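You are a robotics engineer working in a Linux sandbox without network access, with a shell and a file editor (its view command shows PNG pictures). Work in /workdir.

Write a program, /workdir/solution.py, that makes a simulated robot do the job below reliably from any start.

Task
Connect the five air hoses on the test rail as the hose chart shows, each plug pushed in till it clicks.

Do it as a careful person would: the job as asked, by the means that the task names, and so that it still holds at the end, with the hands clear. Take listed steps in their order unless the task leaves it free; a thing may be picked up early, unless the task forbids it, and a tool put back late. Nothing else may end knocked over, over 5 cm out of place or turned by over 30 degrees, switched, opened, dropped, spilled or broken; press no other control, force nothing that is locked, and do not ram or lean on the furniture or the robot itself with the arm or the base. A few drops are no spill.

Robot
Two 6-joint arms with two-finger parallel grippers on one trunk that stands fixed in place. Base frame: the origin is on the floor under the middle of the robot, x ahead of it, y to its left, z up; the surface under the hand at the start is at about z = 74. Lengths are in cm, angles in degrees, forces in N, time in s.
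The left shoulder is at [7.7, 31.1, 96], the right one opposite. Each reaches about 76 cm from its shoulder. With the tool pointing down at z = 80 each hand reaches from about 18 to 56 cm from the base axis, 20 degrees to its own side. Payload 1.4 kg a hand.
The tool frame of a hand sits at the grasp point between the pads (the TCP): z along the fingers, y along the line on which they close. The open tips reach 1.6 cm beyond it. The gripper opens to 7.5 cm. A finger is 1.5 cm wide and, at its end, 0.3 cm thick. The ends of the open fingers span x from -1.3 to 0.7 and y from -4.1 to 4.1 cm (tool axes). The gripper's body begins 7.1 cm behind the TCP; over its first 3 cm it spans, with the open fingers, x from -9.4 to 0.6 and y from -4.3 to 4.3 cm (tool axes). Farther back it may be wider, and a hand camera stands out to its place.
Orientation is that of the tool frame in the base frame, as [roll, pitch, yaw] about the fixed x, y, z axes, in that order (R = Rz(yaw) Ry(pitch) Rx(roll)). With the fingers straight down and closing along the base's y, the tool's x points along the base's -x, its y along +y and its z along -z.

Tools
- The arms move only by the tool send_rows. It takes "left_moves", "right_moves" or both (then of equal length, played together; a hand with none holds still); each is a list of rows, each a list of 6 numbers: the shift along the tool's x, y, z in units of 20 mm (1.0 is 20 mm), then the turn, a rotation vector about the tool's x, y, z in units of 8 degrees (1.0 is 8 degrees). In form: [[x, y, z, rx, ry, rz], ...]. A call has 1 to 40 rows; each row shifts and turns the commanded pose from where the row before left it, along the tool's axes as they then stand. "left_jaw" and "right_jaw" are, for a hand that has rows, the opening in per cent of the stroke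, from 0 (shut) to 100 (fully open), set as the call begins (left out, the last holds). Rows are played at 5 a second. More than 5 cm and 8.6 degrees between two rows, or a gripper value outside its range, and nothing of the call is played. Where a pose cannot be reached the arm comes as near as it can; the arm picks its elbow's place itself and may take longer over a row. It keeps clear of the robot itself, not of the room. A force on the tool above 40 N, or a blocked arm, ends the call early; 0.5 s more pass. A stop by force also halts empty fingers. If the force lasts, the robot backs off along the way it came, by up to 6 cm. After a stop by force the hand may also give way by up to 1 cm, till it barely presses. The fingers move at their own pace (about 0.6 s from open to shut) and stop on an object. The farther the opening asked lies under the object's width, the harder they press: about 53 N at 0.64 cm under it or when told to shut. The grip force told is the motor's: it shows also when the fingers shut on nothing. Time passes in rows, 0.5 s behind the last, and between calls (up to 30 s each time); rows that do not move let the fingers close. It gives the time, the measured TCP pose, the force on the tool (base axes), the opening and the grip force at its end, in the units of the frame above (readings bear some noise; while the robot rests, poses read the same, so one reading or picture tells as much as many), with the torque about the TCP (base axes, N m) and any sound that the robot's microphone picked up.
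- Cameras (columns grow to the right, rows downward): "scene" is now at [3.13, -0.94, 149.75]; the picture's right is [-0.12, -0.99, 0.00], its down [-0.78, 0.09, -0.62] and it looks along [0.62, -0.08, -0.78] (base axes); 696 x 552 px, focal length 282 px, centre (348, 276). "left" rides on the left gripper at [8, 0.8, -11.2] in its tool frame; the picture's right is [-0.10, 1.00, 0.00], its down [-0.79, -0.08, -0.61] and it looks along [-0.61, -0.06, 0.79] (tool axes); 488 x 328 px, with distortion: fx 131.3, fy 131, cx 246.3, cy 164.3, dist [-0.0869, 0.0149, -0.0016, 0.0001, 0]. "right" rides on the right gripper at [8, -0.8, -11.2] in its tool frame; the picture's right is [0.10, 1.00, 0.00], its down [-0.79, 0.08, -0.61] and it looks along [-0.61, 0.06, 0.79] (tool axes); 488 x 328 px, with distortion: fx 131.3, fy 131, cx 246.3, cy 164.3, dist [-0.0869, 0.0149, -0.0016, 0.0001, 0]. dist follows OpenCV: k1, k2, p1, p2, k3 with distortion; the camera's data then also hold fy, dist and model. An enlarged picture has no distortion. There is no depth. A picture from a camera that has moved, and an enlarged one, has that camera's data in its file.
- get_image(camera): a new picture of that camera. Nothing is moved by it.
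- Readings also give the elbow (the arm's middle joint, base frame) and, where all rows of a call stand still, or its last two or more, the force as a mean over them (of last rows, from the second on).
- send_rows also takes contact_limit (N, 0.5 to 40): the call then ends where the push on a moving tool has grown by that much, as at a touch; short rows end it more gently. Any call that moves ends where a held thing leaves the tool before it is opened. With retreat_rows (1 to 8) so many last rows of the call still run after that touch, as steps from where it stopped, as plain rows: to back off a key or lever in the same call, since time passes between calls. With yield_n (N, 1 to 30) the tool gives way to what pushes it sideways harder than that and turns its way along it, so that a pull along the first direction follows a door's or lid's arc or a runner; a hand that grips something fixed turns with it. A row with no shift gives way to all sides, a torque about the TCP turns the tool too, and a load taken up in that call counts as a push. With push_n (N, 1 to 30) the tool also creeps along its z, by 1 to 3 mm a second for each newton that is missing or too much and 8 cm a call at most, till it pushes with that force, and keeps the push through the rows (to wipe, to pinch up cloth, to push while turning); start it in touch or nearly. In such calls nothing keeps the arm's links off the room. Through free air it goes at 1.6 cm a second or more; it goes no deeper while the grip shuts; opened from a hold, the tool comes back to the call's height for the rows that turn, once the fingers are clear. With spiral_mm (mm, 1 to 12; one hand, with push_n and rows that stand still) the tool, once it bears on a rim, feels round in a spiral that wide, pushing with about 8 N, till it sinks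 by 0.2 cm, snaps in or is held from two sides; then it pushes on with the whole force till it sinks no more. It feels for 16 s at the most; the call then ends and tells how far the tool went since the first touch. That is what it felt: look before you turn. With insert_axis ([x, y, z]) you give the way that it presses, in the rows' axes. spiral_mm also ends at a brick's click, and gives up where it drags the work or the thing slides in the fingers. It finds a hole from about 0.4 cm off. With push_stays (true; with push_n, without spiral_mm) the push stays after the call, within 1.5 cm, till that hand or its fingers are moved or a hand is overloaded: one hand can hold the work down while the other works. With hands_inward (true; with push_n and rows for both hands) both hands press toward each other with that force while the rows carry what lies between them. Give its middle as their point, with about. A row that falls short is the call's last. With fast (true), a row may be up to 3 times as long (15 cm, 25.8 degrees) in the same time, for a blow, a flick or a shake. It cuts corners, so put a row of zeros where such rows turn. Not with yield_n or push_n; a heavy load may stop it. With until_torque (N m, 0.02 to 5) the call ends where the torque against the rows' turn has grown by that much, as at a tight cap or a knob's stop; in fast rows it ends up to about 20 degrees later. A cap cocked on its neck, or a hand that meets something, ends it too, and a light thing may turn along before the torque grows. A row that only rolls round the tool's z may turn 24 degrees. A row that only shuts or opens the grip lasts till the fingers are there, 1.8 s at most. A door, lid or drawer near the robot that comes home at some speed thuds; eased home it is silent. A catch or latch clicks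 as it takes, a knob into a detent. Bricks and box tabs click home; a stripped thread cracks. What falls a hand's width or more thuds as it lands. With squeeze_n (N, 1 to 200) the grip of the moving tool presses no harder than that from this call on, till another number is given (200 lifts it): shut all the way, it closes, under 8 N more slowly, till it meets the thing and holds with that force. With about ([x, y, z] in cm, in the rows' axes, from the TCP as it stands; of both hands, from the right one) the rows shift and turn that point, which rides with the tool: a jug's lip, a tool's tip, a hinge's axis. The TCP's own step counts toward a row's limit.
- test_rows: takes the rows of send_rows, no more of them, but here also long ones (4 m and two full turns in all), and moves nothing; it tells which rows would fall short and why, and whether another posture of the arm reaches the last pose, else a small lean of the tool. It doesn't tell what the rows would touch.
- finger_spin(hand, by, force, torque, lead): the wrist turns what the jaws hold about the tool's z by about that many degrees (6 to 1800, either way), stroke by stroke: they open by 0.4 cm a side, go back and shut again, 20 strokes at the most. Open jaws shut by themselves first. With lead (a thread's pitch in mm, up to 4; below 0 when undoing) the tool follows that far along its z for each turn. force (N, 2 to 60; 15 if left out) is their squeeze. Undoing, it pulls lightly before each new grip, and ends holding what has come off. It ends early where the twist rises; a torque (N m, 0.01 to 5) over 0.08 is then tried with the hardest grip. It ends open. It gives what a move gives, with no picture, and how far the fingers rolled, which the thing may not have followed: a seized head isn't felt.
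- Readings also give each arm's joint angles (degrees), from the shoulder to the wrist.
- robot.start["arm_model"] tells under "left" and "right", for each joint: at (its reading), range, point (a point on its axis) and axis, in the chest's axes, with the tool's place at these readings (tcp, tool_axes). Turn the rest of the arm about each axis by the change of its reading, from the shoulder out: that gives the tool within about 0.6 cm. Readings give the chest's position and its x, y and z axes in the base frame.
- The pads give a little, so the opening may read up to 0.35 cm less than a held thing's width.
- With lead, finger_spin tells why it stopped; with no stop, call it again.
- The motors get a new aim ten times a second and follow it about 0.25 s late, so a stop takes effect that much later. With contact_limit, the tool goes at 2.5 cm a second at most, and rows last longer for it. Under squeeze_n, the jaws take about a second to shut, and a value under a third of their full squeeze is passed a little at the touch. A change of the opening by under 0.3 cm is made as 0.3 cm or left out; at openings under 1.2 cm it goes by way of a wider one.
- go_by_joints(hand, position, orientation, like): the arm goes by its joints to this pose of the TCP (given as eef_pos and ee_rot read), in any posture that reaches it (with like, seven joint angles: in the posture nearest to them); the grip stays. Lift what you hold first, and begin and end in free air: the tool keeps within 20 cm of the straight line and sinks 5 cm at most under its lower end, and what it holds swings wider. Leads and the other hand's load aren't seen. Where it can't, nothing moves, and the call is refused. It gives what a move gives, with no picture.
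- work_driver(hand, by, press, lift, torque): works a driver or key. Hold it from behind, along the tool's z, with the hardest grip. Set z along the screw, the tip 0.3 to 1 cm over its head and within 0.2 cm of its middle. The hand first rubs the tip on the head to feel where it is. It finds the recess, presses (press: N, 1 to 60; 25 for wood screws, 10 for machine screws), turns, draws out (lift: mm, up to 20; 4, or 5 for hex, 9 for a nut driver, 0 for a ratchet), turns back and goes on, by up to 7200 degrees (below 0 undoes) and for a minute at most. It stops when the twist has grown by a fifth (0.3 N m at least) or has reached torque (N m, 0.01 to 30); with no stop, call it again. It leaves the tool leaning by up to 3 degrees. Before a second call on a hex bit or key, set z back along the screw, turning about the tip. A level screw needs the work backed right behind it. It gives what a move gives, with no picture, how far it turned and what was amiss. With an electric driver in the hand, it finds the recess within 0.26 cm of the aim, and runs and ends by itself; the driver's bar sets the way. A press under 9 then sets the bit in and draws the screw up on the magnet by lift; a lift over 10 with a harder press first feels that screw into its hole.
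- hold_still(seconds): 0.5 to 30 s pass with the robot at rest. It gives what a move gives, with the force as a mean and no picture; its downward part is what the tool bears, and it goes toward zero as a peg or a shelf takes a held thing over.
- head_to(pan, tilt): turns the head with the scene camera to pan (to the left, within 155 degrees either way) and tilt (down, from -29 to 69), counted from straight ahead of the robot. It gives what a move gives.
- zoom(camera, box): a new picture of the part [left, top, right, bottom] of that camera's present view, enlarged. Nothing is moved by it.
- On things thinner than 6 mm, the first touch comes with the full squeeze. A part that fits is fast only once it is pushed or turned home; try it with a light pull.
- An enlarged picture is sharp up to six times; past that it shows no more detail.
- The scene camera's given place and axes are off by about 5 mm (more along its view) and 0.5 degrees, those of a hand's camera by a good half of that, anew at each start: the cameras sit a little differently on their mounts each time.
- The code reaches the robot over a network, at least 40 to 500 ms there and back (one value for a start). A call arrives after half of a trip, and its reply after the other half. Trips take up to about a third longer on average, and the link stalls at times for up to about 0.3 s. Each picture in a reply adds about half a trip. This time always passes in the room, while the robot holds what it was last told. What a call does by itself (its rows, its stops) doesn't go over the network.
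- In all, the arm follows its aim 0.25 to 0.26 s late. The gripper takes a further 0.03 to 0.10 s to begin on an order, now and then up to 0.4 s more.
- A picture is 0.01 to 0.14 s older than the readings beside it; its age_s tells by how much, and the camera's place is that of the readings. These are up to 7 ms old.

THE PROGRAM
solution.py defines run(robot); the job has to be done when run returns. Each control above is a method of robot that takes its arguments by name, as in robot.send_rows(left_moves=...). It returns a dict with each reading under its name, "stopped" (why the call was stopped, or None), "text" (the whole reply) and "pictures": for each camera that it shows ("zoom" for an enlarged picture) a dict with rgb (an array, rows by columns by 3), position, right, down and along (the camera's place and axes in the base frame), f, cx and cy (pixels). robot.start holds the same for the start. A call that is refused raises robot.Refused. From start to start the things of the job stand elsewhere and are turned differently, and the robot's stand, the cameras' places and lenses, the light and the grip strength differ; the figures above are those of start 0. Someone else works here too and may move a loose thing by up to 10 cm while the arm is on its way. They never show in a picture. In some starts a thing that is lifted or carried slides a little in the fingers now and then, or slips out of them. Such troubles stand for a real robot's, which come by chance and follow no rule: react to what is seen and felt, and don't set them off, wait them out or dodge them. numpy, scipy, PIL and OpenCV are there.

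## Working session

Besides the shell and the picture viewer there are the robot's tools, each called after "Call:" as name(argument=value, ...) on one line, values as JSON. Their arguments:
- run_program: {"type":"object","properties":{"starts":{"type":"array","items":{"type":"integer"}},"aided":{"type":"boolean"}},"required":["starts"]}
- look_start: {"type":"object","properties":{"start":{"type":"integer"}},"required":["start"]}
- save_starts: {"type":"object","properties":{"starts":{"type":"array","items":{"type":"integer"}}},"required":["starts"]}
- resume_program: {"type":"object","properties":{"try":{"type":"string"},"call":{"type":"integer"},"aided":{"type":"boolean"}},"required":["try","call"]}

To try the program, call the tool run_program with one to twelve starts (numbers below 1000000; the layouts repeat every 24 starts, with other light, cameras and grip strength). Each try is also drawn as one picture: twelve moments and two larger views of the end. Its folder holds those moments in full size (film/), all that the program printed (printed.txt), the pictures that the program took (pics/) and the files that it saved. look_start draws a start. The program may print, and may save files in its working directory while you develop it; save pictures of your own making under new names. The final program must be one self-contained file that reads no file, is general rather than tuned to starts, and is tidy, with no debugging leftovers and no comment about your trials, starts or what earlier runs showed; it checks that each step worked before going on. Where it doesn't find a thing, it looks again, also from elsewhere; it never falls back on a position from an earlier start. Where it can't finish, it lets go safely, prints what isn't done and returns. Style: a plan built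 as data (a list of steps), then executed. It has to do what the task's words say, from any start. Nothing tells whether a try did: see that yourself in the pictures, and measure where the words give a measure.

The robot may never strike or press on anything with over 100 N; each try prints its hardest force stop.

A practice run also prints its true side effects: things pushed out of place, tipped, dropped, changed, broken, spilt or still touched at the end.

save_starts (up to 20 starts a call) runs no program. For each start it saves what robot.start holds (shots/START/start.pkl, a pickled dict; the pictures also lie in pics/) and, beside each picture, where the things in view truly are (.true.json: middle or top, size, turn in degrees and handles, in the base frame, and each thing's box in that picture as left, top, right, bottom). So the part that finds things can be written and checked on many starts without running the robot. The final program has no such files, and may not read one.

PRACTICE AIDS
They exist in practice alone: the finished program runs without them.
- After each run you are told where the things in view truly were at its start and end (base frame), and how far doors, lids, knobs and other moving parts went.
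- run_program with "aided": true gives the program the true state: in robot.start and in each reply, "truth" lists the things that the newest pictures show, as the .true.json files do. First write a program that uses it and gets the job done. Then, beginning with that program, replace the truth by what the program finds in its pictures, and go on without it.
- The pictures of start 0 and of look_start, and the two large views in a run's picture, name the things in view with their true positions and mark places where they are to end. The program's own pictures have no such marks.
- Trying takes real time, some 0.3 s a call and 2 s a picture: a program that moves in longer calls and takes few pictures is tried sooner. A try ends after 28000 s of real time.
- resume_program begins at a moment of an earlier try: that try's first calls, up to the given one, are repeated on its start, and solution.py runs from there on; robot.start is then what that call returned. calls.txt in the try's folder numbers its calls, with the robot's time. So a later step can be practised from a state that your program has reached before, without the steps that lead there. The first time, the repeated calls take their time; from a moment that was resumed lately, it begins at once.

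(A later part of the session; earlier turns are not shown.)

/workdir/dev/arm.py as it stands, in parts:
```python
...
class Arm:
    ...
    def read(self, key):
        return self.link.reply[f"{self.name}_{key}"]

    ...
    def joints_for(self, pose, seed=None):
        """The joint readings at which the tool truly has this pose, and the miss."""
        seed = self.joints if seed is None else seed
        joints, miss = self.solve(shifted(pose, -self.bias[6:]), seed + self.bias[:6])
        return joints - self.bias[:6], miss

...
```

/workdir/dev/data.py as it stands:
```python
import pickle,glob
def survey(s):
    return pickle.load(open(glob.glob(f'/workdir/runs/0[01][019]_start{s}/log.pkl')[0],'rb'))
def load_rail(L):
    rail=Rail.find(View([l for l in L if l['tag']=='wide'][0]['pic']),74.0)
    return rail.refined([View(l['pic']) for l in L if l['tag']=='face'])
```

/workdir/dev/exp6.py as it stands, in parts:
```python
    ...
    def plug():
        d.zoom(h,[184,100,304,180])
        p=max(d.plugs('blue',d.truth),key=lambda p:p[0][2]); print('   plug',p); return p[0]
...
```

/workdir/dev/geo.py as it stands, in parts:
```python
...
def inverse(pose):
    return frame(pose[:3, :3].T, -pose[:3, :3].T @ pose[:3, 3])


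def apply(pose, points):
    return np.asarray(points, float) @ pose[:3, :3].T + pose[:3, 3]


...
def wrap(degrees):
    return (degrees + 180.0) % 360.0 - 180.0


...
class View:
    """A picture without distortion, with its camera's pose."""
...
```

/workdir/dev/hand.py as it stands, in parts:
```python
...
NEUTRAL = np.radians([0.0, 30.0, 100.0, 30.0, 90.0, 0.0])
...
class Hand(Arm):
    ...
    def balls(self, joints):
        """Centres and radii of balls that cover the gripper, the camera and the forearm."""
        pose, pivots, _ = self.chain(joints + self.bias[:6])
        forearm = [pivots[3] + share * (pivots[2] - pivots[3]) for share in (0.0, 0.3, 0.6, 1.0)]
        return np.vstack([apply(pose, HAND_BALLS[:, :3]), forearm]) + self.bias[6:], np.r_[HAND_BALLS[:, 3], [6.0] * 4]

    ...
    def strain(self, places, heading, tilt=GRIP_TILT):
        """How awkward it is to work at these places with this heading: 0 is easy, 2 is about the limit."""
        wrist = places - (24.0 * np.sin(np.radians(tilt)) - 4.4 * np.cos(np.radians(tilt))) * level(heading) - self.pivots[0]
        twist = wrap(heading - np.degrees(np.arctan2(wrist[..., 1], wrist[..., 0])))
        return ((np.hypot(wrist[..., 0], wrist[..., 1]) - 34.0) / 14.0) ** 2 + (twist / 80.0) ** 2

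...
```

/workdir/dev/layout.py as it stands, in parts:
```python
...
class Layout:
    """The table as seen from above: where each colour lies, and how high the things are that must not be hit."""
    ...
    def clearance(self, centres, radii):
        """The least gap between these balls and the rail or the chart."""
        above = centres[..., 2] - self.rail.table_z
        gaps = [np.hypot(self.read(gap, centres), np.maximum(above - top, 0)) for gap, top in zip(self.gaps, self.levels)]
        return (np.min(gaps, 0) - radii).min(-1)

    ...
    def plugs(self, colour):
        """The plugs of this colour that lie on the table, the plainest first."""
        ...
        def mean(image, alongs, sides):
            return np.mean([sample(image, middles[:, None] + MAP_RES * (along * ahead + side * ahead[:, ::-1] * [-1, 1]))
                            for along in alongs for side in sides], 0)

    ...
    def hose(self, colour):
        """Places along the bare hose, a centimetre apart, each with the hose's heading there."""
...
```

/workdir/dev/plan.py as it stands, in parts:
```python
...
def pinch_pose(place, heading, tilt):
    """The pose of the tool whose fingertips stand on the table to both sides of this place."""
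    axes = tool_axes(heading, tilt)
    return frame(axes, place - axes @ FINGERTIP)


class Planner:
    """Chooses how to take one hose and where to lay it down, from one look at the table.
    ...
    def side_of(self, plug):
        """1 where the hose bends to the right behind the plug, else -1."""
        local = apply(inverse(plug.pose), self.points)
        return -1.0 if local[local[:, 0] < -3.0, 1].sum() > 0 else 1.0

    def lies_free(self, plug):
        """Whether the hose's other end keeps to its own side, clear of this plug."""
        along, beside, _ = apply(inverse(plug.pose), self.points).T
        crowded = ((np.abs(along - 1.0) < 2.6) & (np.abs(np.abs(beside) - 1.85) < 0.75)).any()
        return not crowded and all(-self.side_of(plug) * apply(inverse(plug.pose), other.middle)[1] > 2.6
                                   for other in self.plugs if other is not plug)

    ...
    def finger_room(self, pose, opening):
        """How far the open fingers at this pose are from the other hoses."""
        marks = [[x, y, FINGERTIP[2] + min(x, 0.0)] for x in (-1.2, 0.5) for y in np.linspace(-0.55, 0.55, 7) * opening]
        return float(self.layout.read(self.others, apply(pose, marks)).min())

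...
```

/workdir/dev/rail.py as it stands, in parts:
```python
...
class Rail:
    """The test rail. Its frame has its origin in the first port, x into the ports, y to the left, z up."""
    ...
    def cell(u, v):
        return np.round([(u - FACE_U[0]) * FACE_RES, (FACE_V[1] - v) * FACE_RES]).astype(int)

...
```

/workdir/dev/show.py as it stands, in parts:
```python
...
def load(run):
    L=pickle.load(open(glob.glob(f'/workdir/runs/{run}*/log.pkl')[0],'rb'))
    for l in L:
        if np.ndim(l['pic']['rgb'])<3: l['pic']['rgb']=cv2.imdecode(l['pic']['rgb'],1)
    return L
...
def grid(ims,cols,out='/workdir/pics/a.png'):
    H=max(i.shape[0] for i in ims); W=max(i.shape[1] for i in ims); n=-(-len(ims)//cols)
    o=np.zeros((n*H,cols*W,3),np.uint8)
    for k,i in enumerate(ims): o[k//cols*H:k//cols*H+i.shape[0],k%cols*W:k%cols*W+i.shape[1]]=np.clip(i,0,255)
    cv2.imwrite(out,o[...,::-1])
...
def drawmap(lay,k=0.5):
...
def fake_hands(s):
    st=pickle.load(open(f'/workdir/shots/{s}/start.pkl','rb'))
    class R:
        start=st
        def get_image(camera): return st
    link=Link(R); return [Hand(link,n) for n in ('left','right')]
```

```bash
cd /workdir; cat dev/plan.py dev/main.py dev/exp20.py dev/t_plan.py
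```

```text
PARKED = np.array([26.0, 46.0, 102.0])
RISES = np.array([0.0, 4.0, 8.0, 13.0, 19.0, 27.0])
GLIDE = np.array([0.0, 0.42, 0.66, 0.88, 1.0, 1.0])
FINGER_OPENING = 3.6
HOSE_SPAN = 7.6
SKEWS, TILTS = (0.0, -22.0, 22.0, -45.0, 45.0), (0.0, 15.0, 30.0, 40.0, 44.0, 47.0)

Grasp = namedtuple("Grasp", "hand pose ascent cost opening plug")


def parked(hand):
    return frame(tool_axes(0.0, 0.0), PARKED * [1, hand.side, 1])


def grip_pose(plug):
    """The pose of the tool that holds a plug for pushing it in."""
    axes = axes_along(plug.axis)
    return frame(axes @ tool_axes(0.0, GRIP_TILT), plug.at(GRIP_ALONG) + GRIP_ABOVE * axes[:, 2])


def pinch_pose(place, heading, tilt):
    """The pose of the tool whose fingertips stand on the table to both sides of this place."""
    axes = tool_axes(heading, tilt)
    return frame(axes, place - axes @ FINGERTIP)


class Planner:
    """Chooses how to take one hose and where to lay it down, from one look at the table.

    whim is the size of a random cost, by which a repeated try comes to choose differently.
    """

    def __init__(self, layout, hands, colour, whim):
        self.layout, self.hands, self.colour, self.whim = layout, hands, colour, whim
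        self.plugs, self.spots = layout.plugs(colour), layout.hose(colour)
        self.others = layout.to_others(colour)
        self.points = np.array([place for place, _ in self.spots] + [plug.at(s) for plug in self.plugs for s in (0.5, 2.0)])

    def side_of(self, plug):
        """1 where the hose bends to the right behind the plug, else -1."""
        local = apply(inverse(plug.pose), self.points)
        return -1.0 if local[local[:, 0] < -3.0, 1].sum() > 0 else 1.0

    def lies_free(self, plug):
        """Whether the hose's other end keeps to its own side, clear of this plug."""
        along, beside, _ = apply(inverse(plug.pose), self.points).T
        crowded = ((np.abs(along - 1.0) < 2.6) & (np.abs(np.abs(beside) - 1.85) < 0.75)).any()
        return not crowded and all(-self.side_of(plug) * apply(inverse(plug.pose), other.middle)[1] > 2.6
                                   for other in self.plugs if other is not plug)

    def way_up(self, hand, pose, drifts, margin):
        """Joint angles from a pose up to the carrying height, drifting aside so far, that keep a margin from rail and chart."""
        path = [NEUTRAL]
        for rise, drift in zip(RISES, drifts):
            joints = hand.reaches(shifted(pose, rise * UP + drift), path[-1])
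            if joints is None or self.layout.clearance(*hand.balls(joints)) < margin:
                return None
            path.append(joints)
        way = hand.route(path[-1], hand.joints_for(parked(hand), NEUTRAL)[0])
        return path[1:] if all(self.layout.clearance(*hand.balls(joints)) > margin for joints in way) else None

    def ascent(self, hand, pose, margin):
        """The straightest way up from a pose, or None."""
        drifts = np.outer(np.maximum(RISES - 4.0, 0.0), level(heading_of(hand.pivots[0] - pose[:3, 3])))
        leans = (0.0, 0.3, 0.6, -0.3) if hand.reaches(pose) is not None else ()
        return next(filter(None, (self.way_up(hand, pose, lean * drifts, margin) for lean in leans)), None)

    def finger_room(self, pose, opening):
        """How far the open fingers at this pose are from the other hoses."""
        marks = [[x, y, FINGERTIP[2] + min(x, 0.0)] for x in (-1.2, 0.5) for y in np.linspace(-0.55, 0.55, 7) * opening]
        return float(self.layout.read(self.others, apply(pose, marks)).min())

    def grips(self, plugs, hands, room):
        """The grips by which these hands could push these plugs in and that leave the fingers this room, the easiest first."""
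        grasps = []
        for hand, plug in product(hands, plugs):
            pose = grip_pose(plug)
            ascent = self.ascent(hand, pose, 0.4) if self.finger_room(pose, FINGER_OPENING) > room else None
            if ascent:
                grasps.append(Grasp(hand, pose, ascent, hand.strain(plug.middle, plug.heading), FINGER_OPENING, plug))
        return sorted(grasps, key=lambda grasp: grasp.cost)

    def pinches(self, spots, plugs, room=0.3):
        """The easiest pinches of the hose at these spots or of these plugs, one for each hand, part and heading."""
        parts = [(*spot, None) for spot in spots] + [(plug.middle, plug.heading, plug) for plug in plugs]
        options, grasps = [], {}
        for hand, (place, along, plug), skew, back, tilt in product(self.hands, parts, SKEWS, (0.0, 180.0), TILTS):
            heading, opening = wrap(along + skew + back), FINGER_OPENING + abs(skew) / 28.0 + 0.4 * bool(plug)
            strain = hand.strain(place, heading, tilt)
            if strain > 4.0 or plug and abs(skew) > 30.0:
                continue
            pose = pinch_pose(np.r_[place[:2], self.layout.rail.table_z], heading, tilt)
            tips = apply(pose, FINGERTIP + np.outer([-0.54, 0.54], [0.0, opening, 0.0]))
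            spare = self.finger_room(pose, opening)
            gap = float(self.layout.clearance(apply(pose, HAND_BALLS[:, :3]), HAND_BALLS[:, 3]))
            if spare > room and gap > 0.8 and np.linalg.norm((tips[:, None] - self.points)[..., :2], axis=-1).min() > 1.2:
                cost = 0.5 * strain + 1.0 / (spare + 0.2) + 4.0 / gap + (skew / 35.0) ** 2 + max(tilt - 40.0, 0.0) / 10.0
                options.append((cost + self.whim * np.random.rand(), gap, hand, pose, opening, plug, round(heading / 25.0)))
        for cost, gap, hand, pose, opening, plug, sector in sorted(options, key=lambda option: option[0])[:600]:
            kind = (hand, plug, sector)
            ascent = None if kind in grasps else self.ascent(hand, pose, min(0.7 * gap, 2.5))
            if ascent:
                grasps[kind] = Grasp(hand, pose, ascent, cost, opening, plug)
        return list(grasps.values())

    def trailing(self, grasp):
        """From the pinch to where the hose's free ends should touch down, so that they come to lie behind it, side by side."""
        if grasp.plug:
            return grasp.plug.pose[:3, :3] @ [4.0, -1.4 * HOSE_SPAN * self.side_of(grasp.plug), 0.0]
        ends = [plug.tip for plug in self.plugs] or self.points
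        way = (np.mean(ends, 0) - grasp.pose[:3, 3]) * [1, 1, 0]
        return unit(way) * np.clip(np.linalg.norm(way) + 3.0, 12.0, 18.0)

    def placing(self, grasp, plug, hands):
        """Where to lay the pinched hose down, so that one of these hands can grip this plug of it."""
        layout, held, trailing = self.layout, grasp.pose[:3, 3], self.trailing(grasp)
        heading, tilt = heading_of(grasp.pose[:3, 1]) - 90.0, np.degrees(np.arccos(-grasp.pose[2, 2]))
        shape = np.vstack([self.points - held, trailing, 0.8 * trailing])
        xs, ys = np.meshgrid(np.arange(27.0, 56.0, 1.5), np.arange(-48.0, 49.0, 1.5))
        goals, options = np.column_stack([xs.ravel(), ys.ravel(), np.full(xs.size, held[2])]), []
        for swing in np.arange(-180.0, 180.0, 12.0):
            spin = turn(np.radians(swing) * UP)
            points = goals[:, None] + shape @ spin.T
            places, pointing = goals + spin @ (plug.middle - held), plug.heading + swing
            room = np.minimum(layout.read(layout.gaps[0], points), layout.read(layout.to_edge, points) - 1.0).min(1)
            apart = layout.read(self.others, points[:, :-2]).min(1)
            strain = np.maximum(*(grasp.hand.strain(at, heading + swing, tilt) for at in (goals, goals + spin @ trailing)))
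            cost = (0.5 * strain + 1.2 * np.min([hand.strain(places, pointing) for hand in hands], 0)
                    + (np.maximum(6.0 - room, 0) / 2.5) ** 2 + (np.maximum(4.5 - apart, 0) / 2.0) ** 2
                    + 99.0 * ((room < 1.5) | (strain > 3.2)))
            options += [(cost[i], frame(spin, goals[i] - spin @ held)) for i in np.argsort(cost)[:10] if cost[i] < 99.0]
        for cost, move in sorted(options, key=lambda option: option[0])[:80]:
            ascent = self.way_up(grasp.hand, move @ grasp.pose, np.outer(GLIDE, move[:3, :3] @ trailing), 1.0)
            if ascent and self.grips([plug.carried(move)], hands, -1.0):
                return grasp._replace(pose=move @ grasp.pose, ascent=ascent, cost=cost)
        return None

    def transfer(self, plugs, hands):
        """The best pair of a pinch and a placing that brings one of these plugs to one of these hands, or None."""
        grasps = [grasp._replace(cost=grasp.cost + (grasp.plug not in plugs)) for grasp in self.pinches(self.spots, self.plugs)]
        pairs = []
        for grasp in sorted(grasps, key=lambda grasp: grasp.cost)[:12]:
            stand_in = Plug(grasp.pose[:3, 3], self.trailing(grasp))
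            placing = self.placing(grasp, (plugs + self.plugs + [stand_in])[0], hands)
            pairs += [(grasp, placing)] * bool(placing)
        return min(pairs, key=lambda pair: pair[0].cost + pair[1].cost, default=None)

    def freeing(self, goals, hands):
        """A pair of a pinch and a low placing that lays the hose's free plug like one of these goals, or None."""
        for goal, grasp in product(goals, self.pinches([], self.plugs[:1], -1.0)):
            pose = goal.pose @ inverse(grasp.plug.pose) @ grasp.pose
            ascent = self.ascent(grasp.hand, pose, 0.5)
            if ascent and self.grips([goal], hands, -1.0):
                return grasp._replace(ascent=grasp.ascent[:3]), grasp._replace(pose=pose, ascent=ascent[:3])
        return None


TRIES = 4
HOSES = [("blue", "AIR", "P", 31.0), ("red", "UP", "A", 11.0), ("white", "OUT", "D", 23.5),
         ("green", "IN", "C", 19.0), ("yellow", "DOWN", "B", 15.0)]


def attempt(job, step):
    """Runs one step, with a few tries. Tells whether it worked."""
    action, *arguments = step
    for job.failures in range(TRIES):
        try:
            action(job, *arguments)
            return True
        except Trouble as trouble:
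            print(f"{action.__name__} {arguments}: {trouble}")
            job.recover()
    return False


TRIES = 2
def run(robot):
    job=Job(robot)
    try:
        plan=[(Job.find_rail,),(Job.calibrate,'left'),(Job.calibrate,'right')]
        for c,a,b,l in HOSES: plan+=[(Job.plug_first,c,a,l),(Job.plug_second,c,b)]
        res=[attempt(job,s) for s in plan]
        job.clear_view(); TAG[0]='final'
        for u in (6,21.3,36.6): job.scene_view(job.rail.point(u,2.0))
        LOG[-1].update(filled=dict(job.filled), rail=job.rail.pose)
        print('RESULT',''.join('+' if r else '-' for r in res), job.link.reply['time_s'])
    finally:
        savelog()
exec(open('show.py').read())
RP=pickle.load(open('/workdir/pics/rails.pkl','rb'))
FIRST={'blue':('AIR',-1),'red':('UP',1),'white':('OUT',-1),'green':('IN',-1),'yellow':('DOWN',1)}
for s in [int(a) for a in sys.argv[1:]] or range(24):
    L=survey(s); rail=Rail(RP[s]); t0=time.time(); H=fake_hands(s)
    for h in H: h.bias[6]=-1.5
    lay=Layout([View(l['pic']) for l in L if l['tag']=='table'],rail,[]); txt=''
    for c,(port,side) in FIRST.items():
        P=Planner(lay,H,c,0)
        home=grip_pose(Plug(rail.point(PORTS[port],1.0),rail.pose[:3,0]))
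        able=[h for h in H if h.reaches(home) is not None and h.strain(home[:3,3],rail.heading)<2]
        want=[p for p in P.plugs if P.side_of(p)==side]
        g=P.grips(list(filter(P.lies_free,want)),able,0.3)
        txt+=f" | {c[0]}{len(able)}{len(want)}{'' if all(map(P.lies_free,want)) else 'T'} "
        if g: txt+='D'+g[0].hand.name[0]
        else:
            r=P.transfer(want,able)
            if r is None: txt+='NONE'
            else:
                g,pl=r; txt+=('h' if not g.plug else 'P' if g.plug in want else 'p')+g.hand.name[0]
                txt+=f" t{np.degrees(np.arccos(-g.pose[2,2])):.0f} k{(g.opening-3.6-.4*bool(g.plug))*28:.0f}"
                p=(want or P.plugs)[0]; m=p.carried(pl.pose@inverse(g.pose)); txt+=f" ({m.middle[0]:.0f},{m.middle[1]:.0f},{m.heading:.0f}) {pl.cost:.0f}"
        lay.shares[c]*=0
    print(s,txt,'%.0fs'%(time.time()-t0),flush=True)
```

```bash
cd /workdir; cat dev/job.py dev/dbg.py
```

```text
SAFE_HEIGHT = 20.0
TABLE_Z = 74.0
HEAD_POSES = [(0, 55), (-18, 50), (18, 50)]
AIMS = [(0.0, 0.0), (0.0, -0.2), (0.0, 0.2), (0.22, 0.0), (-0.22, 0.0)]
PUSHES = (19.0, 24.0, 29.0)


class Job:
    """The steps of the job. Each one looks first, checks what it did and raises Trouble where that failed."""

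    def __init__(self, robot):
        self.link = Link(robot)
        self.hands = [Hand(self.link, name) for name in ("left", "right")]
        self.table_z = TABLE_Z
        self.rail = self.scene = self.head = None
        self.filled, self.failures = {}, 0

    # Looking

    def clear_view(self, head=HEAD_POSES[0]):
        for hand in self.hands:
            self.park(hand)
        if head != self.head:
            self.link.call("head_to", pan=head[0], tilt=head[1])
            self.head, self.scene = head, self.link.picture("scene")

    def scene_view(self, points):
        """An enlarged view of the head's camera that shows these places."""
        pixels = self.scene.project(points).reshape(-1, 2)
        middle, half = (pixels.max(0) + pixels.min(0)) / 2, np.maximum(np.ptp(pixels, axis=0) / 2, self.scene.size / 12.0)
        return self.link.zoom("scene", np.r_[np.maximum(middle - half, 0), np.minimum(middle + half, self.scene.size)])

    def face_views(self, rail):
        return [self.scene_view(rail.point(u)) for u in (6.0, 21.3, 36.6)]

    def find_rail(self):
        for head in HEAD_POSES:
            self.clear_view(head)
            rail = Rail.find(self.scene_view([[44, 36, TABLE_Z + 4], [44, -36, TABLE_Z + 4], [64, 0, TABLE_Z + 4]]), TABLE_Z)
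            rail = rail and rail.refined(self.face_views(rail))
            if rail:
                self.rail, self.table_z = rail, rail.table_z
                return
        raise Trouble("the rail is not to be seen")

    def calibrate(self, name):
        """Lets a hand look at its own fingers and at the rail's print, to learn where it truly is."""
        hand = next(hand for hand in self.hands if hand.name == name)
        for shift in (0.0, 7.0, -7.0, 14.0):
            hand.move(shifted(parked(hand), [0.0, shift * hand.side, 0.0]), pace=4.0, jaw=100, rest=2)
            if hand.see_fingers():
                break
        for offset in (12.0, 16.0, 8.0):
            u = PORT_U[-1] / 2 - offset * hand.side
            pose = frame(tool_axes(self.rail.heading, GRIP_TILT - 10), self.rail.point(u, 7.0, 7.0))
            hand.travel(hand.joints_for(shifted(pose, 9.0 * UP), NEUTRAL)[0], pace=4.5)
            hand.move(pose, pace=3.0)
            if hand.see_rail(self.rail, self.rail.point(u), 2.0):
                hand.calibrated = True
                return self.park(hand)
        raise Trouble(f"the {name} hand does not make out the rail")

    def find_hose(self, colour):
        for head in HEAD_POSES:
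            self.clear_view(head)
            halves = [[[x, y * side, self.table_z] for x, y in ((21, -3), (21, 52), (85, -3))] for side in (1, -1)]
            layout = Layout([self.scene_view(half) for half in halves], self.rail, self.filled)
            planner = Planner(layout, self.hands, colour, 0.6 * self.failures)
            if planner.plugs or planner.spots:
                return planner
        raise Trouble(f"the {colour} hose is not to be seen")

    def inspect(self):
        """Looks whether the plugs are still in their ports."""
        self.clear_view()
        empty = {u for _, u, _ in self.rail.open_ports(self.face_views(self.rail))}
        self.filled = {port: colour for port, colour in self.filled.items() if PORTS[port] not in empty}

    # Moving hoses

    def park(self, hand):
        way_out, hand.way_out = hand.way_out, []
        if way_out:
            hand.play_joints(way_out[max(hand.nearest(way_out), 1):], pace=3.0)
        pose = hand.true_pose()
        if np.linalg.norm(difference(parked(hand), pose)[:3]) > 4.0:
            rise = self.table_z + SAFE_HEIGHT - pose[2, 3]
            if rise > 2.0:
                hand.move(shifted(pose, rise * UP), pace=4.0)
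            hand.travel(hand.joints_for(parked(hand), NEUTRAL)[0], pace=4.5)

    def approach(self, grasp, stage):
        """Brings the open hand down to this stage of the grasp's ascent."""
        hand = grasp.hand
        hand.travel(grasp.ascent[-1], pace=4.5, jaw=100.0 * grasp.opening / STROKE)
        hand.way_out = grasp.ascent
        hand.play_joints(grasp.ascent[stage:][::-1], pace=3.0)

    def grip(self, grasp, colour):
        """Takes a plug for pushing it in, and measures how it sits in the fingers."""
        hand = grasp.hand
        self.approach(grasp, 1)
        plug = hand.see_plug(colour, grasp.plug, 2.4, [1.5, 1.5, 1.0, 10.0, 7.0])
        hand.hover(grip_pose(plug.eased()), 1.8)
        plug = hand.see_plug(colour, plug, 0.8, [0.7, 0.7, 0.5, 4.0, 4.0])
        pose = grip_pose(plug.eased())
        hand.set_down(pose, 0.35, 0.33)
        hand.close_on(PLUG_WIDTH)
        hand.held, hand.rolls = plug.carried(inverse(hand.true_pose())), np.zeros(20)
        hand.carry(hand.path_through(shifted(pose, 5.0 * UP)), pace=1.5)
        hand.see_held(colour, 0.9, 4.0)
        hand.way_out = []

    def transfer(self, planner, pair):
        """Pinches a hose and lays it down elsewhere."""
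        if pair is None:
            raise Trouble("there is no way to take the hose")
        grasp, placing = pair
        hand = grasp.hand
        self.approach(grasp, 2)
        pose = shifted(grasp.pose, hand.see_hose(planner.colour, planner.points, grasp.pose[:3, 3]))
        hand.hover(pose, 3.0)
        hand.set_down(pose, 0.5 if grasp.plug else 1.1, 1.0)
        hand.close_on(PLUG_WIDTH if grasp.plug else HOSE_WIDTH)
        hand.carry(hand.path_through(shifted(pose, 3.0 * UP)) + grasp.ascent[2:], pace=2.0)
        hand.sag = np.zeros(6)
        hand.carry(hand.route(hand.joints, placing.ascent[-1]), pace=2.5, rest=2)
        hand.way_out = placing.ascent
        hand.carry(placing.ascent[-2:0:-1], pace=1.5)
        with suppress(Stopped):
            hand.move(shifted(placing.pose, 1.2 * UP), pace=1.0)
        slipped = hand.read("opening") < HOSE_WIDTH[0]
        hand.let_go(placing.opening)
        hand.move(shifted(placing.pose, 6.0 * UP), pace=2.0)
        hand.way_out = placing.ascent[3:]
        if slipped:
            raise Trouble("the hose slipped out")

    def hands_for(self, port):
        home = grip_pose(Plug(self.rail.point(PORTS[port], 1.0), self.rail.pose[:3, 0]))
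        return [hand for hand in self.hands if hand.calibrated and hand.reaches(home) is not None
                and hand.strain(home[:3, 3], self.rail.heading) < 2.0]

    # Plugging in

    def plug_first(self, colour, port, landing):
        """Plugs in one end of a loose hose, so that its other end comes to lie at this place along the rail."""
        hands, u = self.hands_for(port), PORTS[port]
        side = np.sign(landing - u)
        for moves in range(4):
            planner = self.find_hose(colour)
            wanted = [plug for plug in planner.plugs if planner.side_of(plug) == side]
            grips = planner.grips(list(filter(planner.lies_free, wanted)), hands, 0.3)
            if grips and (moves or self.failures < 2):
                break
            self.transfer(planner, planner.transfer(wanted, hands))
        else:
            raise Trouble("the plug does not come to lie within reach")
        hand, over = grips[0].hand, landing - 5.0 * side
        self.grip(grips[0], colour)
        hand.carry(grips[0].ascent[2:], pace=2.0)
        above = hand.joints_for(self.at_port(hand, over, 3.0, RISES[-1] - PORT_HEIGHT), NEUTRAL)[0]
        hand.carry(hand.route(hand.joints, above), pace=2.5, rest=2)
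        hand.carry(hand.path_through(*(self.at_port(hand, over, 3.0, v) for v in (18.0, 14.0, 10.0, 6.0)),
                                     self.at_port(hand, u, 2.5, 3.0)), pace=1.5)
        self.insert(hand, colour, port)

    def plug_second(self, colour, port, first):
        """Plugs in the free end of a hose whose other end is in the first port."""
        hands, u = self.hands_for(port), PORTS[port]
        side = np.sign(u - PORTS[first])
        for moves in range(3):
            planner = self.find_hose(colour)
            grips = planner.grips(planner.plugs, hands, -1.0)
            if grips and (moves or self.failures < 2):
                break
            goals = [Plug(self.rail.point(u, out, BODY_RADIUS - PORT_HEIGHT), level(self.rail.heading - side * swing))
                     for out, swing in product((11.0, 13.0), (30.0, 0.0, 55.0))]
            self.transfer(planner, planner.freeing(goals, hands))
        else:
            raise Trouble("the free plug does not come to lie within reach")
        hand = grips[0].hand
        self.grip(grips[0], colour)
        hand.carry(hand.path_through(shifted(hand.true_pose(), 3.0 * UP), self.at_port(hand, u, 3.0, 4.0)), pace=2.0)
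        self.insert(hand, colour, port)

    def at_port(self, hand, u, out, v=0.0):
        """The tool's pose at which the held plug points into the rail, with its tip at this place."""
        return hand.pose_with_tip(frame(self.rail.pose[:3, :3], self.rail.point(u, out, v)))

    def tip_place(self, hand, colour, u, reach=0.3, swing=2.0):
        """Where the held plug's tip is seen: beside the port, out in front of it and above it."""
        hand.see_held(colour, reach, swing)
        if not (hand.see_rail(self.rail, self.rail.point(u, 0.0, 0.5), 3.0) or hand.see_rail(self.rail, self.rail.point(u), 2.0)):
            raise Trouble("the hand does not make out the rail")
        return self.rail.coordinates(apply(hand.true_pose(), hand.held.tip)) - [u, 0.0, 0.0]

    def push(self, hand, u, depth, v, force, angle):
        with suppress(Stopped):
            hand.rock_in(self.at_port(hand, u, -depth, v), self.rail.pose[:3, 0], force, angle)

    def enter(self, hand, colour, u, beside, above):
        """Steers the pin to this spot of the port's mouth. Tells whether a light push lets it sink in."""
        hand.settle(self.at_port(hand, u, 1.6, 1.5), 0.9)
        self.tip_place(hand, colour, u, 1.2, 5.0)
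        if not hand.holds_well():
            raise Trouble("the plug sits badly in the fingers")
        for _ in range(4):
            hand.settle(self.at_port(hand, u + beside, 0.65, above), 0.7)
            place = self.tip_place(hand, colour, u)
            if np.hypot(place[0] - beside, place[2] - above) < 0.14:
                break
        hand.settle(self.at_port(hand, u + beside, -0.2, above), 0.0)
        self.push(hand, u + beside, 0.3, above, 5.0, 2.0)
        return self.tip_place(hand, colour, u)[1] < -0.25

    def press_home(self, hand, colour, u):
        """Pushes ever harder until the plug clicks, or else draws it out again. Tells whether it clicked."""
        clicks = self.link.clicks
        for force in PUSHES:
            self.push(hand, u, 0.8, 0.0, force, 6.0)
            if self.link.clicks > clicks:
                return True
            if self.tip_place(hand, colour, u, 0.6, 5.0)[1] > -0.2:
                return False
        self.push(hand, u, 0.8, 0.0, -14.0, 4.0)
        return False

    def insert(self, hand, colour, port):
        u, jams = PORTS[port], 0
        hand.trail += hand.path_through(self.at_port(hand, u, 2.2))
        for aim in AIMS:
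            entered = self.enter(hand, colour, u, *aim)
            if entered and self.press_home(hand, colour, u):
                self.filled[port] = colour
                return self.withdraw(hand)
            hand.move(self.at_port(hand, u, 2.2))
            jams += entered
            if jams == 2:
                raise Trouble("the plug does not click")
        raise Trouble("the pin does not find the port")

    def withdraw(self, hand):
        hand.trail = []
        hand.play_joints([hand.joints], pace=1.5)
        hand.let_go(2.7)
        hand.move(shifted(hand.true_pose(), 4.0 * UP - 1.5 * self.rail.pose[:3, 0]), pace=1.5)

    def recover(self):
        """Lays back what a hand still holds, and takes the hands out of the way."""
        for hand in self.hands:
            with suppress(Trouble):
                if hand.trail and hand.read("opening") > HOSE_WIDTH[0]:
                    hand.carry_back()
            with suppress(Trouble):
                hand.let_go(FINGER_OPENING)
            with suppress(Trouble):
                self.park(hand)


import pickle, time
np.set_printoptions(precision=2, suppress=True, linewidth=170)
LOG = []
TRUTH = [None]
TAG = ['']
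_call = Link.call
NCALL = [0]
def extra(r):
    return [l[:200] for l in r['text'].split('\n') if l.strip() and not l.startswith(('time_s','left_','right_','chest','head','stops so far','left joints','right joints'))]
def call(self, name, **a):
    r = _call(self, name, **a); NCALL[0] += 1
    if name == 'send_rows' and extra(r): print('   !', extra(r))
    return r
Link.call = call
_pic = Link.picture
def pic(self, camera):
    NCALL[0] += 1
    return _pic(self, camera)
Link.picture = pic
def _zoom(self, camera, box):
    z = self.robot.zoom(camera=camera, box=[int(round(edge)) for edge in box]); NCALL[0] += 1
    TRUTH[0] = z.get('truth')
    p = dict(z['pictures']['zoom']); ok, jpg = cv2.imencode('.png', p['rgb']); p['rgb'] = jpg
    LOG.append(dict(tag=TAG[0], call=NCALL[0], cam=camera, pic=p, truth=z.get('truth'), r={k: v for k, v in self.reply.items() if k not in ('pictures', 'truth')}))
    return View(z['pictures']['zoom'])
Link.zoom = _zoom
def tplugs(col):
    return [t for t in TRUTH[0] or [] if t['name'] == col + ' plug']
def tshow(t): return f"{t['centre']} {wrap(t['yaw']+90):.0f} {t['tilt']}"
def tnear(col, p):
    T = tplugs(col)
    return tshow(min(T, key=lambda t: np.linalg.norm(t['centre'] - p.at(2.15)))) if T else ''
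def pshow(p): return f"{p.at(2.15)} {p.heading:.0f} {90 + np.degrees(np.arcsin(p.axis[2])):.0f}"
def savelog(): pickle.dump(LOG, open('log.pkl', 'wb'))
_see = Hand.see_plug
def see(self, colour, guess, reach, doubts):
    TAG[0] = f"lying {colour}"
    tool = self.true_pose()
    try: return _see(self, colour, guess, reach, doubts)
    finally:
        p, q = DEBUG['plug'], DEBUG['seen']
        LOG[-1].update(tool=tool, reading=self.reading, mount=self.mount_shift.copy(), guess=(guess.rear, guess.axis), fit=(p.rear, p.axis), reach=reach, doubts=doubts, seen=q)
        d = apply(inverse(guess.pose), p.middle)
        print(f" [{len(LOG)-1}] {TAG[0]} q{q:.2f} d{d} {pshow(p)} | {tnear(colour, p)}")
        TAG[0] = ''
Hand.see_plug = see
_sh = Hand.see_hose
def seehose(self, colour, points, place):
    TAG[0] = f"hose {colour}"; r = None
    try:
        r = _sh(self, colour, points, place); return r
    finally:
        TAG[0] = ''; LOG[-1].update(tool=self.true_pose(), reading=self.reading, mount=self.mount_shift.copy(), points=points, place=place, shift=r)
        print(f" [{len(LOG)-1}] hose score {DEBUG['hose']:.2f} shift {r}")
Hand.see_hose = seehose
_sf = Hand.see_fingers
def seef(self):
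    TAG[0] = 'fingers'; r = _sf(self); TAG[0] = ''; print(f" [{len(LOG)-1}] fingers", self.name, r, tool_axes(0, 40) @ self.mount_shift); return r
Hand.see_fingers = seef
_co = Hand.close_on
def co(self, w):
    try: _co(self, w)
    finally: print('   closed', self.read('opening'), 'miss', *DEBUG.pop('miss', []), self.read('contact_force'))
Hand.close_on = co
_fit = fit_plug
def fit_plug(*a, **k):
    r = _fit(*a, **k); DEBUG['plug'], DEBUG['seen'] = r; return r
_held = Hand.see_held
def seeh(self, colour, reach, swing):
    TAG[0] = f"held {colour}"; tool = self.true_pose(); g = self.held.carried(tool)
    try: _held(self, colour, reach, swing)
    finally:
        TAG[0] = ''; p = self.held.carried(tool)
        LOG[-1].update(tool=tool, reading=self.reading, mount=self.mount_shift.copy(), guess=(g.rear, g.axis), fit=(p.rear, p.axis), reach=reach, seen=DEBUG['seen'])
        d = apply(inverse(g.pose), p.tip) - apply(inverse(g.pose), g.tip)
        T = self.pose_with_tip(frame(np.eye(3), [PLUG_LENGTH, 0, 0]))
        if reach > 0.7 or np.abs(d).max() > 0.15 or DEBUG['seen'] < 0.6 or DEBUG['score'] < 0.4:
            print(f" [{len(LOG)-1}] held q{DEBUG['seen']:.2f} sc{DEBUG['score']:.2f} r{DEBUG['roll']:.0f}/{DEBUG['own']:.0f} d{d} s{T[0,3]:.2f} a{T[2,3]:.2f} t{np.degrees(np.arccos(-T[2,2])):.0f} {pshow(p)} | {tnear(colour, p)}")
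Hand.see_held = seeh
_rail = Hand.see_rail
def seer(self, rail, point, m):
    TAG[0] = 'rail'; before = self.true_pose(); ok = _rail(self, rail, point, m); TAG[0] = ''
    e = difference(self.true_pose(), before)
    LOG[-1].update(tool=before, reading=self.reading, mount=self.mount_shift.copy(), after=self.true_pose())
    if not ok or np.abs(e[:3]).max() > 0.3 or np.abs(e[3:]).max() > 0.03: print(f" [{len(LOG)-1}] rail", ok, e[:3], np.degrees(e[3:]))
    return ok
Hand.see_rail = seer
_tip = Job.tip_place
def tip(self, hand, colour, u, *a):
    p = _tip(self, hand, colour, u, *a); w = hand.held.carried(hand.true_pose())
    print(f" c{NCALL[0]} tip {p} hd {w.heading - self.rail.heading:.1f} p {np.degrees(np.arcsin(w.axis[2])):.1f} | {tnear(colour, w)}")
    return p
Job.tip_place = tip
def gshow(g): return f"{g.hand.name} {'plug' if g.plug else 'hose'} at {np.round(g.pose[:3,3],1)} hd {wrap(heading_of(g.pose[:3,1])-90):.0f} tilt {np.degrees(np.arccos(-g.pose[2,2])):.0f} open {g.opening:.1f} cost {g.cost:.1f}"
_grip = Job.grip
def grip(self, g, colour):
    print(f"c{NCALL[0]} TAKE {colour} {gshow(g)} |", [tshow(t) for t in tplugs(colour)])
    _grip(self, g, colour)
Job.grip = grip
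_tr = Job.transfer
def tr(self, planner, pair):
    if pair: print(f"c{NCALL[0]} TRANSFER {gshow(pair[0])} -> {gshow(pair[1])[10:]} trail {planner.trailing(pair[0])[:2]} |", [tshow(t) for t in tplugs(planner.colour)])
    _tr(self, planner, pair)
Job.transfer = tr
_fh = Job.find_hose
def fh(self, colour):
    TAG[0] = 'table'; r = _fh(self, colour); TAG[0] = ''; LOG[-1].update(filled=dict(self.filled), rail=self.rail.pose, colour=colour)
    print(f"c{NCALL[0]} [{len(LOG)-1}] FOUND {colour}", [pshow(p) + f" s{r.side_of(p):.0f} {'free' if r.lies_free(p) else 'TANGLED'}" for p in r.plugs], len(r.spots), 'spots', f"t={self.link.reply['time_s']:.0f}")
    return r
Job.find_hose = fh
_fr = Job.find_rail
def fr(self):
    TAG[0] = 'survey'; _fr(self); TAG[0] = ''; LOG[-1].update(rail=self.rail.pose); print('RAIL', self.rail.pose[:3,3], f'{self.rail.heading:.1f}')
Job.find_rail = fr
```

```bash
cd /workdir/dev; cat show.py; cat t_maps.py; cat t_none.py
```

```text
exec(open('/workdir/dev/geo.py').read()+open('/workdir/dev/rail.py').read()+open('/workdir/dev/plug.py').read()+open('/workdir/dev/layout.py').read()+open('/workdir/dev/arm.py').read()+open('/workdir/dev/hand.py').read()+open('/workdir/dev/plan.py').read()+open('/workdir/dev/data.py').read())
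import time,sys
np.set_printoptions(precision=2,suppress=True,linewidth=160)
def load(run):
    L=pickle.load(open(glob.glob(f'/workdir/runs/{run}*/log.pkl')[0],'rb'))
    for l in L:
        if np.ndim(l['pic']['rgb'])<3: l['pic']['rgb']=cv2.imdecode(l['pic']['rgb'],1)
    return L
def tool_of(l):
    r,h=l['r'],l['cam']; return frame(Rotation.from_euler('xyz',r[h+'_ee_rot'],degrees=True).as_matrix(),r[h+'_eef_pos'])
def draw(view,plug,k=2,half=60,dots=True):
    c=view.project(plug.at(1.35)); x0,y0=(c-half).astype(int)
    M=np.array([[k,0,-k*x0+(k-1)/2],[0,k,-k*y0+(k-1)/2]],float)
    im=cv2.warpAffine(np.clip(255*(view.rgb/255)**0.7,0,255).astype(np.uint8),M,(int(2*half*k),int(2*half*k)),flags=cv2.INTER_CUBIC)
    if dots:
        for p in plug.outline(view)[1]: cv2.circle(im,tuple(np.round(M@[*p,1]).astype(int)),1,(255,0,255),-1)
        cv2.circle(im,tuple(np.round(M@[*view.project(plug.tip),1]).astype(int)),3,(0,255,0),1)
    return im
def grid(ims,cols,out='/workdir/pics/a.png'):
    H=max(i.shape[0] for i in ims); W=max(i.shape[1] for i in ims); n=-(-len(ims)//cols)
    o=np.zeros((n*H,cols*W,3),np.uint8)
    for k,i in enumerate(ims): o[k//cols*H:k//cols*H+i.shape[0],k%cols*W:k%cols*W+i.shape[1]]=np.clip(i,0,255)
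    cv2.imwrite(out,o[...,::-1])
COLS=['red','yellow','green','blue','white']
def drawmap(lay,k=0.5):
    im=np.clip(lay.rgb*110,0,255).astype(np.uint8).copy()
    im[(lay.gaps[-1]==0)|(lay.to_edge==0)]//=2
    for c in COLS:
        for p in lay.plugs(c): cv2.arrowedLine(im,*[tuple(np.round(lay.cell(q)).astype(int)) for q in (p.rear,p.at(7))],(255,0,255),2)
        for q,h in lay.hose(c): cv2.line(im,*[tuple(np.round(lay.cell(q+s*level(h+90))).astype(int)) for s in (-1,1)],(0,0,0),1)
    im=im.transpose(1,0,2)[::-1,::-1]
    return cv2.resize(im,None,fx=k,fy=k,interpolation=cv2.INTER_AREA)

def fake_hands(s):
    st=pickle.load(open(f'/workdir/shots/{s}/start.pkl','rb'))
    class R:
        start=st
        def get_image(camera): return st
    link=Link(R); return [Hand(link,n) for n in ('left','right')]
exec(open('show.py').read())
RP=pickle.load(open('/workdir/pics/rails.pkl','rb'))
ims=[]
for s in range(24):
    L=survey(s); lay=Layout([View(l['pic']) for l in L if l['tag']=='table'],Rail(RP[s]),[])
    im=np.clip(lay.rgb*120,0,255).astype(np.uint8).transpose(1,0,2)[::-1,::-1]
    im=np.ascontiguousarray(cv2.resize(im[40:],None,fx=0.39,fy=0.39,interpolation=cv2.INTER_AREA)); cv2.putText(im,str(s),(4,16),0,0.6,(255,255,0),2); ims.append(im)
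grid(ims,4)
exec(open('show.py').read())
RP=pickle.load(open('/workdir/pics/rails.pkl','rb')); ims=[]
for s,c in ((1,'red'),(3,'yellow'),(7,'white'),(16,'yellow'),(20,'green')):
    L=survey(s); rail=Rail(RP[s]); H=fake_hands(s)
    lay=Layout([View(l['pic']) for l in L if l['tag']=='table'],rail,[]); P=Planner(lay,H,c)
    ims.append(drawmap(lay,0.45))
    out=[]
    for hand in H:
      for place,along in P.spots:
        for heading in (along,along+180):
          for tilt in (-20,0,15,30,42,46):
            pose=pinch_pose(place,heading,tilt); st=hand.strain(place,heading,tilt)
            if st>7: continue
            q,miss=hand.joints_for(pose,NEUTRAL)
            gap=float(lay.clearance(*hand.balls(q)))
            out.append((round(miss,1)+max(0,1-gap),st,hand.name,place[:2].round(),round(wrap(heading)),tilt,round(gap,1),round(P.finger_room(pose),1),np.degrees(q).round()))
    print(s,c,len(P.spots))
    for o in sorted(out,key=lambda o:o[:2])[:4]: print('  ',*o)
grid(ims,3)
```

```bash
cd /workdir/dev; cat > t_free.py <<'E'
exec(open('show.py').read())
RP=pickle.load(open('/workdir/pics/rails.pkl','rb')); ims=[]
for s,c in ((1,'green'),(6,'green'),(10,'green'),(21,'green'),(11,'red'),(13,'red'),(21,'red'),(22,'red')):
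    L=survey(s); rail=Rail(RP[s]); H=fake_hands(s)
    lay=Layout([View(l['pic']) for l in L if l['tag']=='table'],rail,[]); P=Planner(lay,H,c,0)
    for p in P.plugs:
        a,b,_=apply(inverse(p.pose),P.points).T
        m=(np.abs(a-1)<2.6)&(np.abs(np.abs(b)-1.85)<.75)
        print(s,c,P.side_of(p),P.lies_free(p),np.c_[a,b][m].ravel(),[apply(inverse(p.pose),o.middle)[:2] for o in P.plugs if o is not p])
    im=np.clip(lay.rgb*110,0,255).astype(np.uint8).copy()
    for q in P.points: cv2.circle(im,tuple(np.round(lay.cell(q)).astype(int)),2,(255,0,255),-1)
    c0=np.round(lay.cell(P.points.mean(0))).astype(int)
    im=np.pad(im,((100,100),(100,100),(0,0)))[c0[1]:c0[1]+200,c0[0]:c0[0]+200].transpose(1,0,2)[::-1,::-1]
    ims.append(np.ascontiguousarray(im))
grid(ims,4)
E
python t_free.py
```

```text
1 green -1.0 False [0.2  1.37] [array([-0.65,  7.58])]
1 green 1.0 False [0.31 1.38] [array([ 0.65, -7.58])]
6 green -1.0 False [0.44 1.18] [array([-0.97,  7.51])]
6 green 1.0 False [0.83 1.26] [array([ 0.97, -7.51])]
10 green -1.0 False [0.54 1.35] [array([-0.11,  7.57])]
10 green 1.0 True [] [array([ 0.11, -7.57])]
21 green -1.0 False [0.76 1.16] [array([-0.38,  7.58])]
21 green 1.0 False [0.54 1.34] [array([ 0.38, -7.58])]
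11 red 1.0 False [ 1.27 -1.14] [array([ 0.17, -7.55])]
11 red -1.0 False [ 0.6  -1.29] [array([-0.17,  7.55])]
13 red -1.0 False [ 0.54 -1.23] [array([0.54, 7.65])]
13 red 1.0 False [ 0.7  -1.26] [array([-0.54, -7.65])]
21 red 1.0 False [ 0.9  -1.26] [array([-0.77, -7.54])]
21 red -1.0 True [] [array([-0.22,  7.58])]
22 red 1.0 False [ 0.67 -1.2 ] [array([-0.38, -7.62])]
22 red -1.0 False [ 0.56 -1.4 ] [array([0.38, 7.62])]
```

View /workdir/pics/a.png

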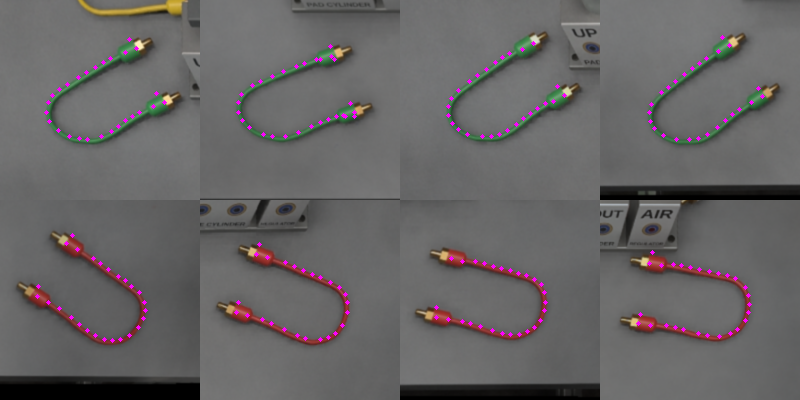

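```bash
cd /workdir/dev; python - <<'E'
s=open('plan.py').read()
s=s.replace("""        self.plugs, self.spots = layout.plugs(colour), layout.hose(colour)
""","""        self.plugs = layout.plugs(colour)
        self.spots = [spot for spot in layout.hose(colour) if all(np.linalg.norm(spot[0] - plug.middle) > 1.9 for plug in self.plugs)]
""")
open('plan.py','w').write(s)
E
cat > t_none.py <<'E'
exec(open('show.py').read())
RP=pickle.load(open('/workdir/pics/rails.pkl','rb')); ims=[]
for s,c,gone in ((1,'red',['blue']),(3,'yellow',['blue','red','white','green'])):
    L=survey(s); rail=Rail(RP[s]); H=fake_hands(s)
    for h in H: h.bias[6]=-1.5
    lay=Layout([View(l['pic']) for l in L if l['tag']=='table'],rail,[])
    ims.append(drawmap(lay,0.6))
    for g in gone: lay.shares[g]*=0
    P=Planner(lay,H,c,0)
    out=[]
    for hand in H:
      for place,along in P.spots+[(p.middle,p.heading) for p in P.plugs]:
        for heading in [along+k+b for k in (0,-22,22,-45,45,-60,60) for b in (0,180)]:
          for tilt in (0,15,30,40,47,52):
            st=hand.strain(place,heading,tilt)
            if st>6: continue
            pose=pinch_pose(np.r_[place[:2],rail.table_z],heading,tilt)
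            q,miss=hand.joints_for(pose,NEUTRAL)
            gap=float(lay.clearance(*hand.balls(q)))
            out.append((round(miss+max(0,1-gap),1),round(st,1),hand.name,place[:2].round(),round(wrap(heading)),round(wrap(2*(heading-along))/2),tilt,round(gap,1),round(P.finger_room(pose,4.5),1),np.degrees(q).round()))
    print(s,c,len(P.spots),[(p.middle,p.heading) for p in P.plugs])
    for o in sorted(out,key=lambda o:o[:2])[:10]: print('  ',*o)
grid(ims,2)
E
python t_none.py
```

```text
1 red 14 [(array([ 67.  , -17.  ,  74.89]), 119.99999999999999)]
   0.0 0.5 right [ 65. -28.] 4 60 47 1.2 2.5 [ 1. 58. 81. -6. 88. -2.]
   0.0 0.5 right [ 66. -29.] 9 45 52 2.8 1.4 [ -1.  59.  84. -14.  82.  -6.]
   0.0 0.6 right [ 67. -30.] 1 22 52 1.6 0.6 [  0.  61.  81. -13.  90.  -0.]
   0.0 0.7 right [ 66. -29.] 9 45 47 3.0 1.2 [-1. 60. 77. -4. 83. -6.]
   0.0 0.8 right [ 65. -28.] 4 60 40 2.0 2.3 [ 1. 62. 69.  9. 88. -2.]
   0.0 0.8 right [ 67. -30.] 1 22 47 2.1 0.4 [ 0. 62. 73. -2. 90. -0.]
   0.0 0.8 right [ 66. -29.] 24 60 52 4.6 0.9 [ -4.  61.  79.  -8.  68. -18.]
   0.0 0.9 right [ 67. -30.] 24 45 52 5.3 0.0 [ -5.  63.  75.  -6.  68. -18.]
   0.0 1.0 right [ 66. -29.] 9 45 40 3.6 1.0 [-0. 64. 65. 12. 84. -7.]
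   0.0 1.0 right [ 66. -29.] 24 60 47 4.9 0.7 [ -3.  62.  72.   2.  71. -19.]
3 yellow 19 [(array([70.12, 30.62, 74.61]), -105.0), (array([77.38, 28.62, 74.61]), -105.0)]
   0.0 1.4 left [72. 37.] 15 -60 52 6.2 4.2535290794514907e+37 [-4. 74. 52.  2. 98.  6.]
   0.0 1.4 left [71. 34.] 21 -60 52 1.9 4.2535290794514907e+37 [ -0.  73.  54.   3. 106.  13.]
   0.0 1.4 left [72. 36.] 19 -60 52 4.0 4.2535290794514907e+37 [ -2.  74.  53.   3. 103.  11.]
   0.0 1.4 left [72. 38.] 15 -60 52 7.4 4.2535290794514907e+37 [-6. 76. 49.  4. 98.  6.]
   0.0 1.4 left [72. 39.] 13 -60 52 9.0 4.2535290794514907e+37 [-7. 76. 48.  4. 95.  4.]
   0.0 1.6 left [72. 37.] 15 -60 47 6.6 4.2535290794514907e+37 [-5. 79. 39. 16. 97.  7.]
   0.0 1.6 left [73. 40.] 15 -45 52 9.4 4.2535290794514907e+37 [-7. 79. 42.  7. 96.  5.]
   0.0 1.6 left [73. 40.] 0 -60 52 13.3 4.2535290794514907e+37 [-10.  79.  42.   7.  82.  -6.]
   0.0 1.6 left [71. 33.] 21 -60 47 1.6 4.2535290794514907e+37 [  0.  77.  42.  15. 105.  14.]
   0.0 1.7 left [72. 37.] 30 -45 52 2.8 4.2535290794514907e+37 [ -2.  78.  43.  10. 112.  18.]
```

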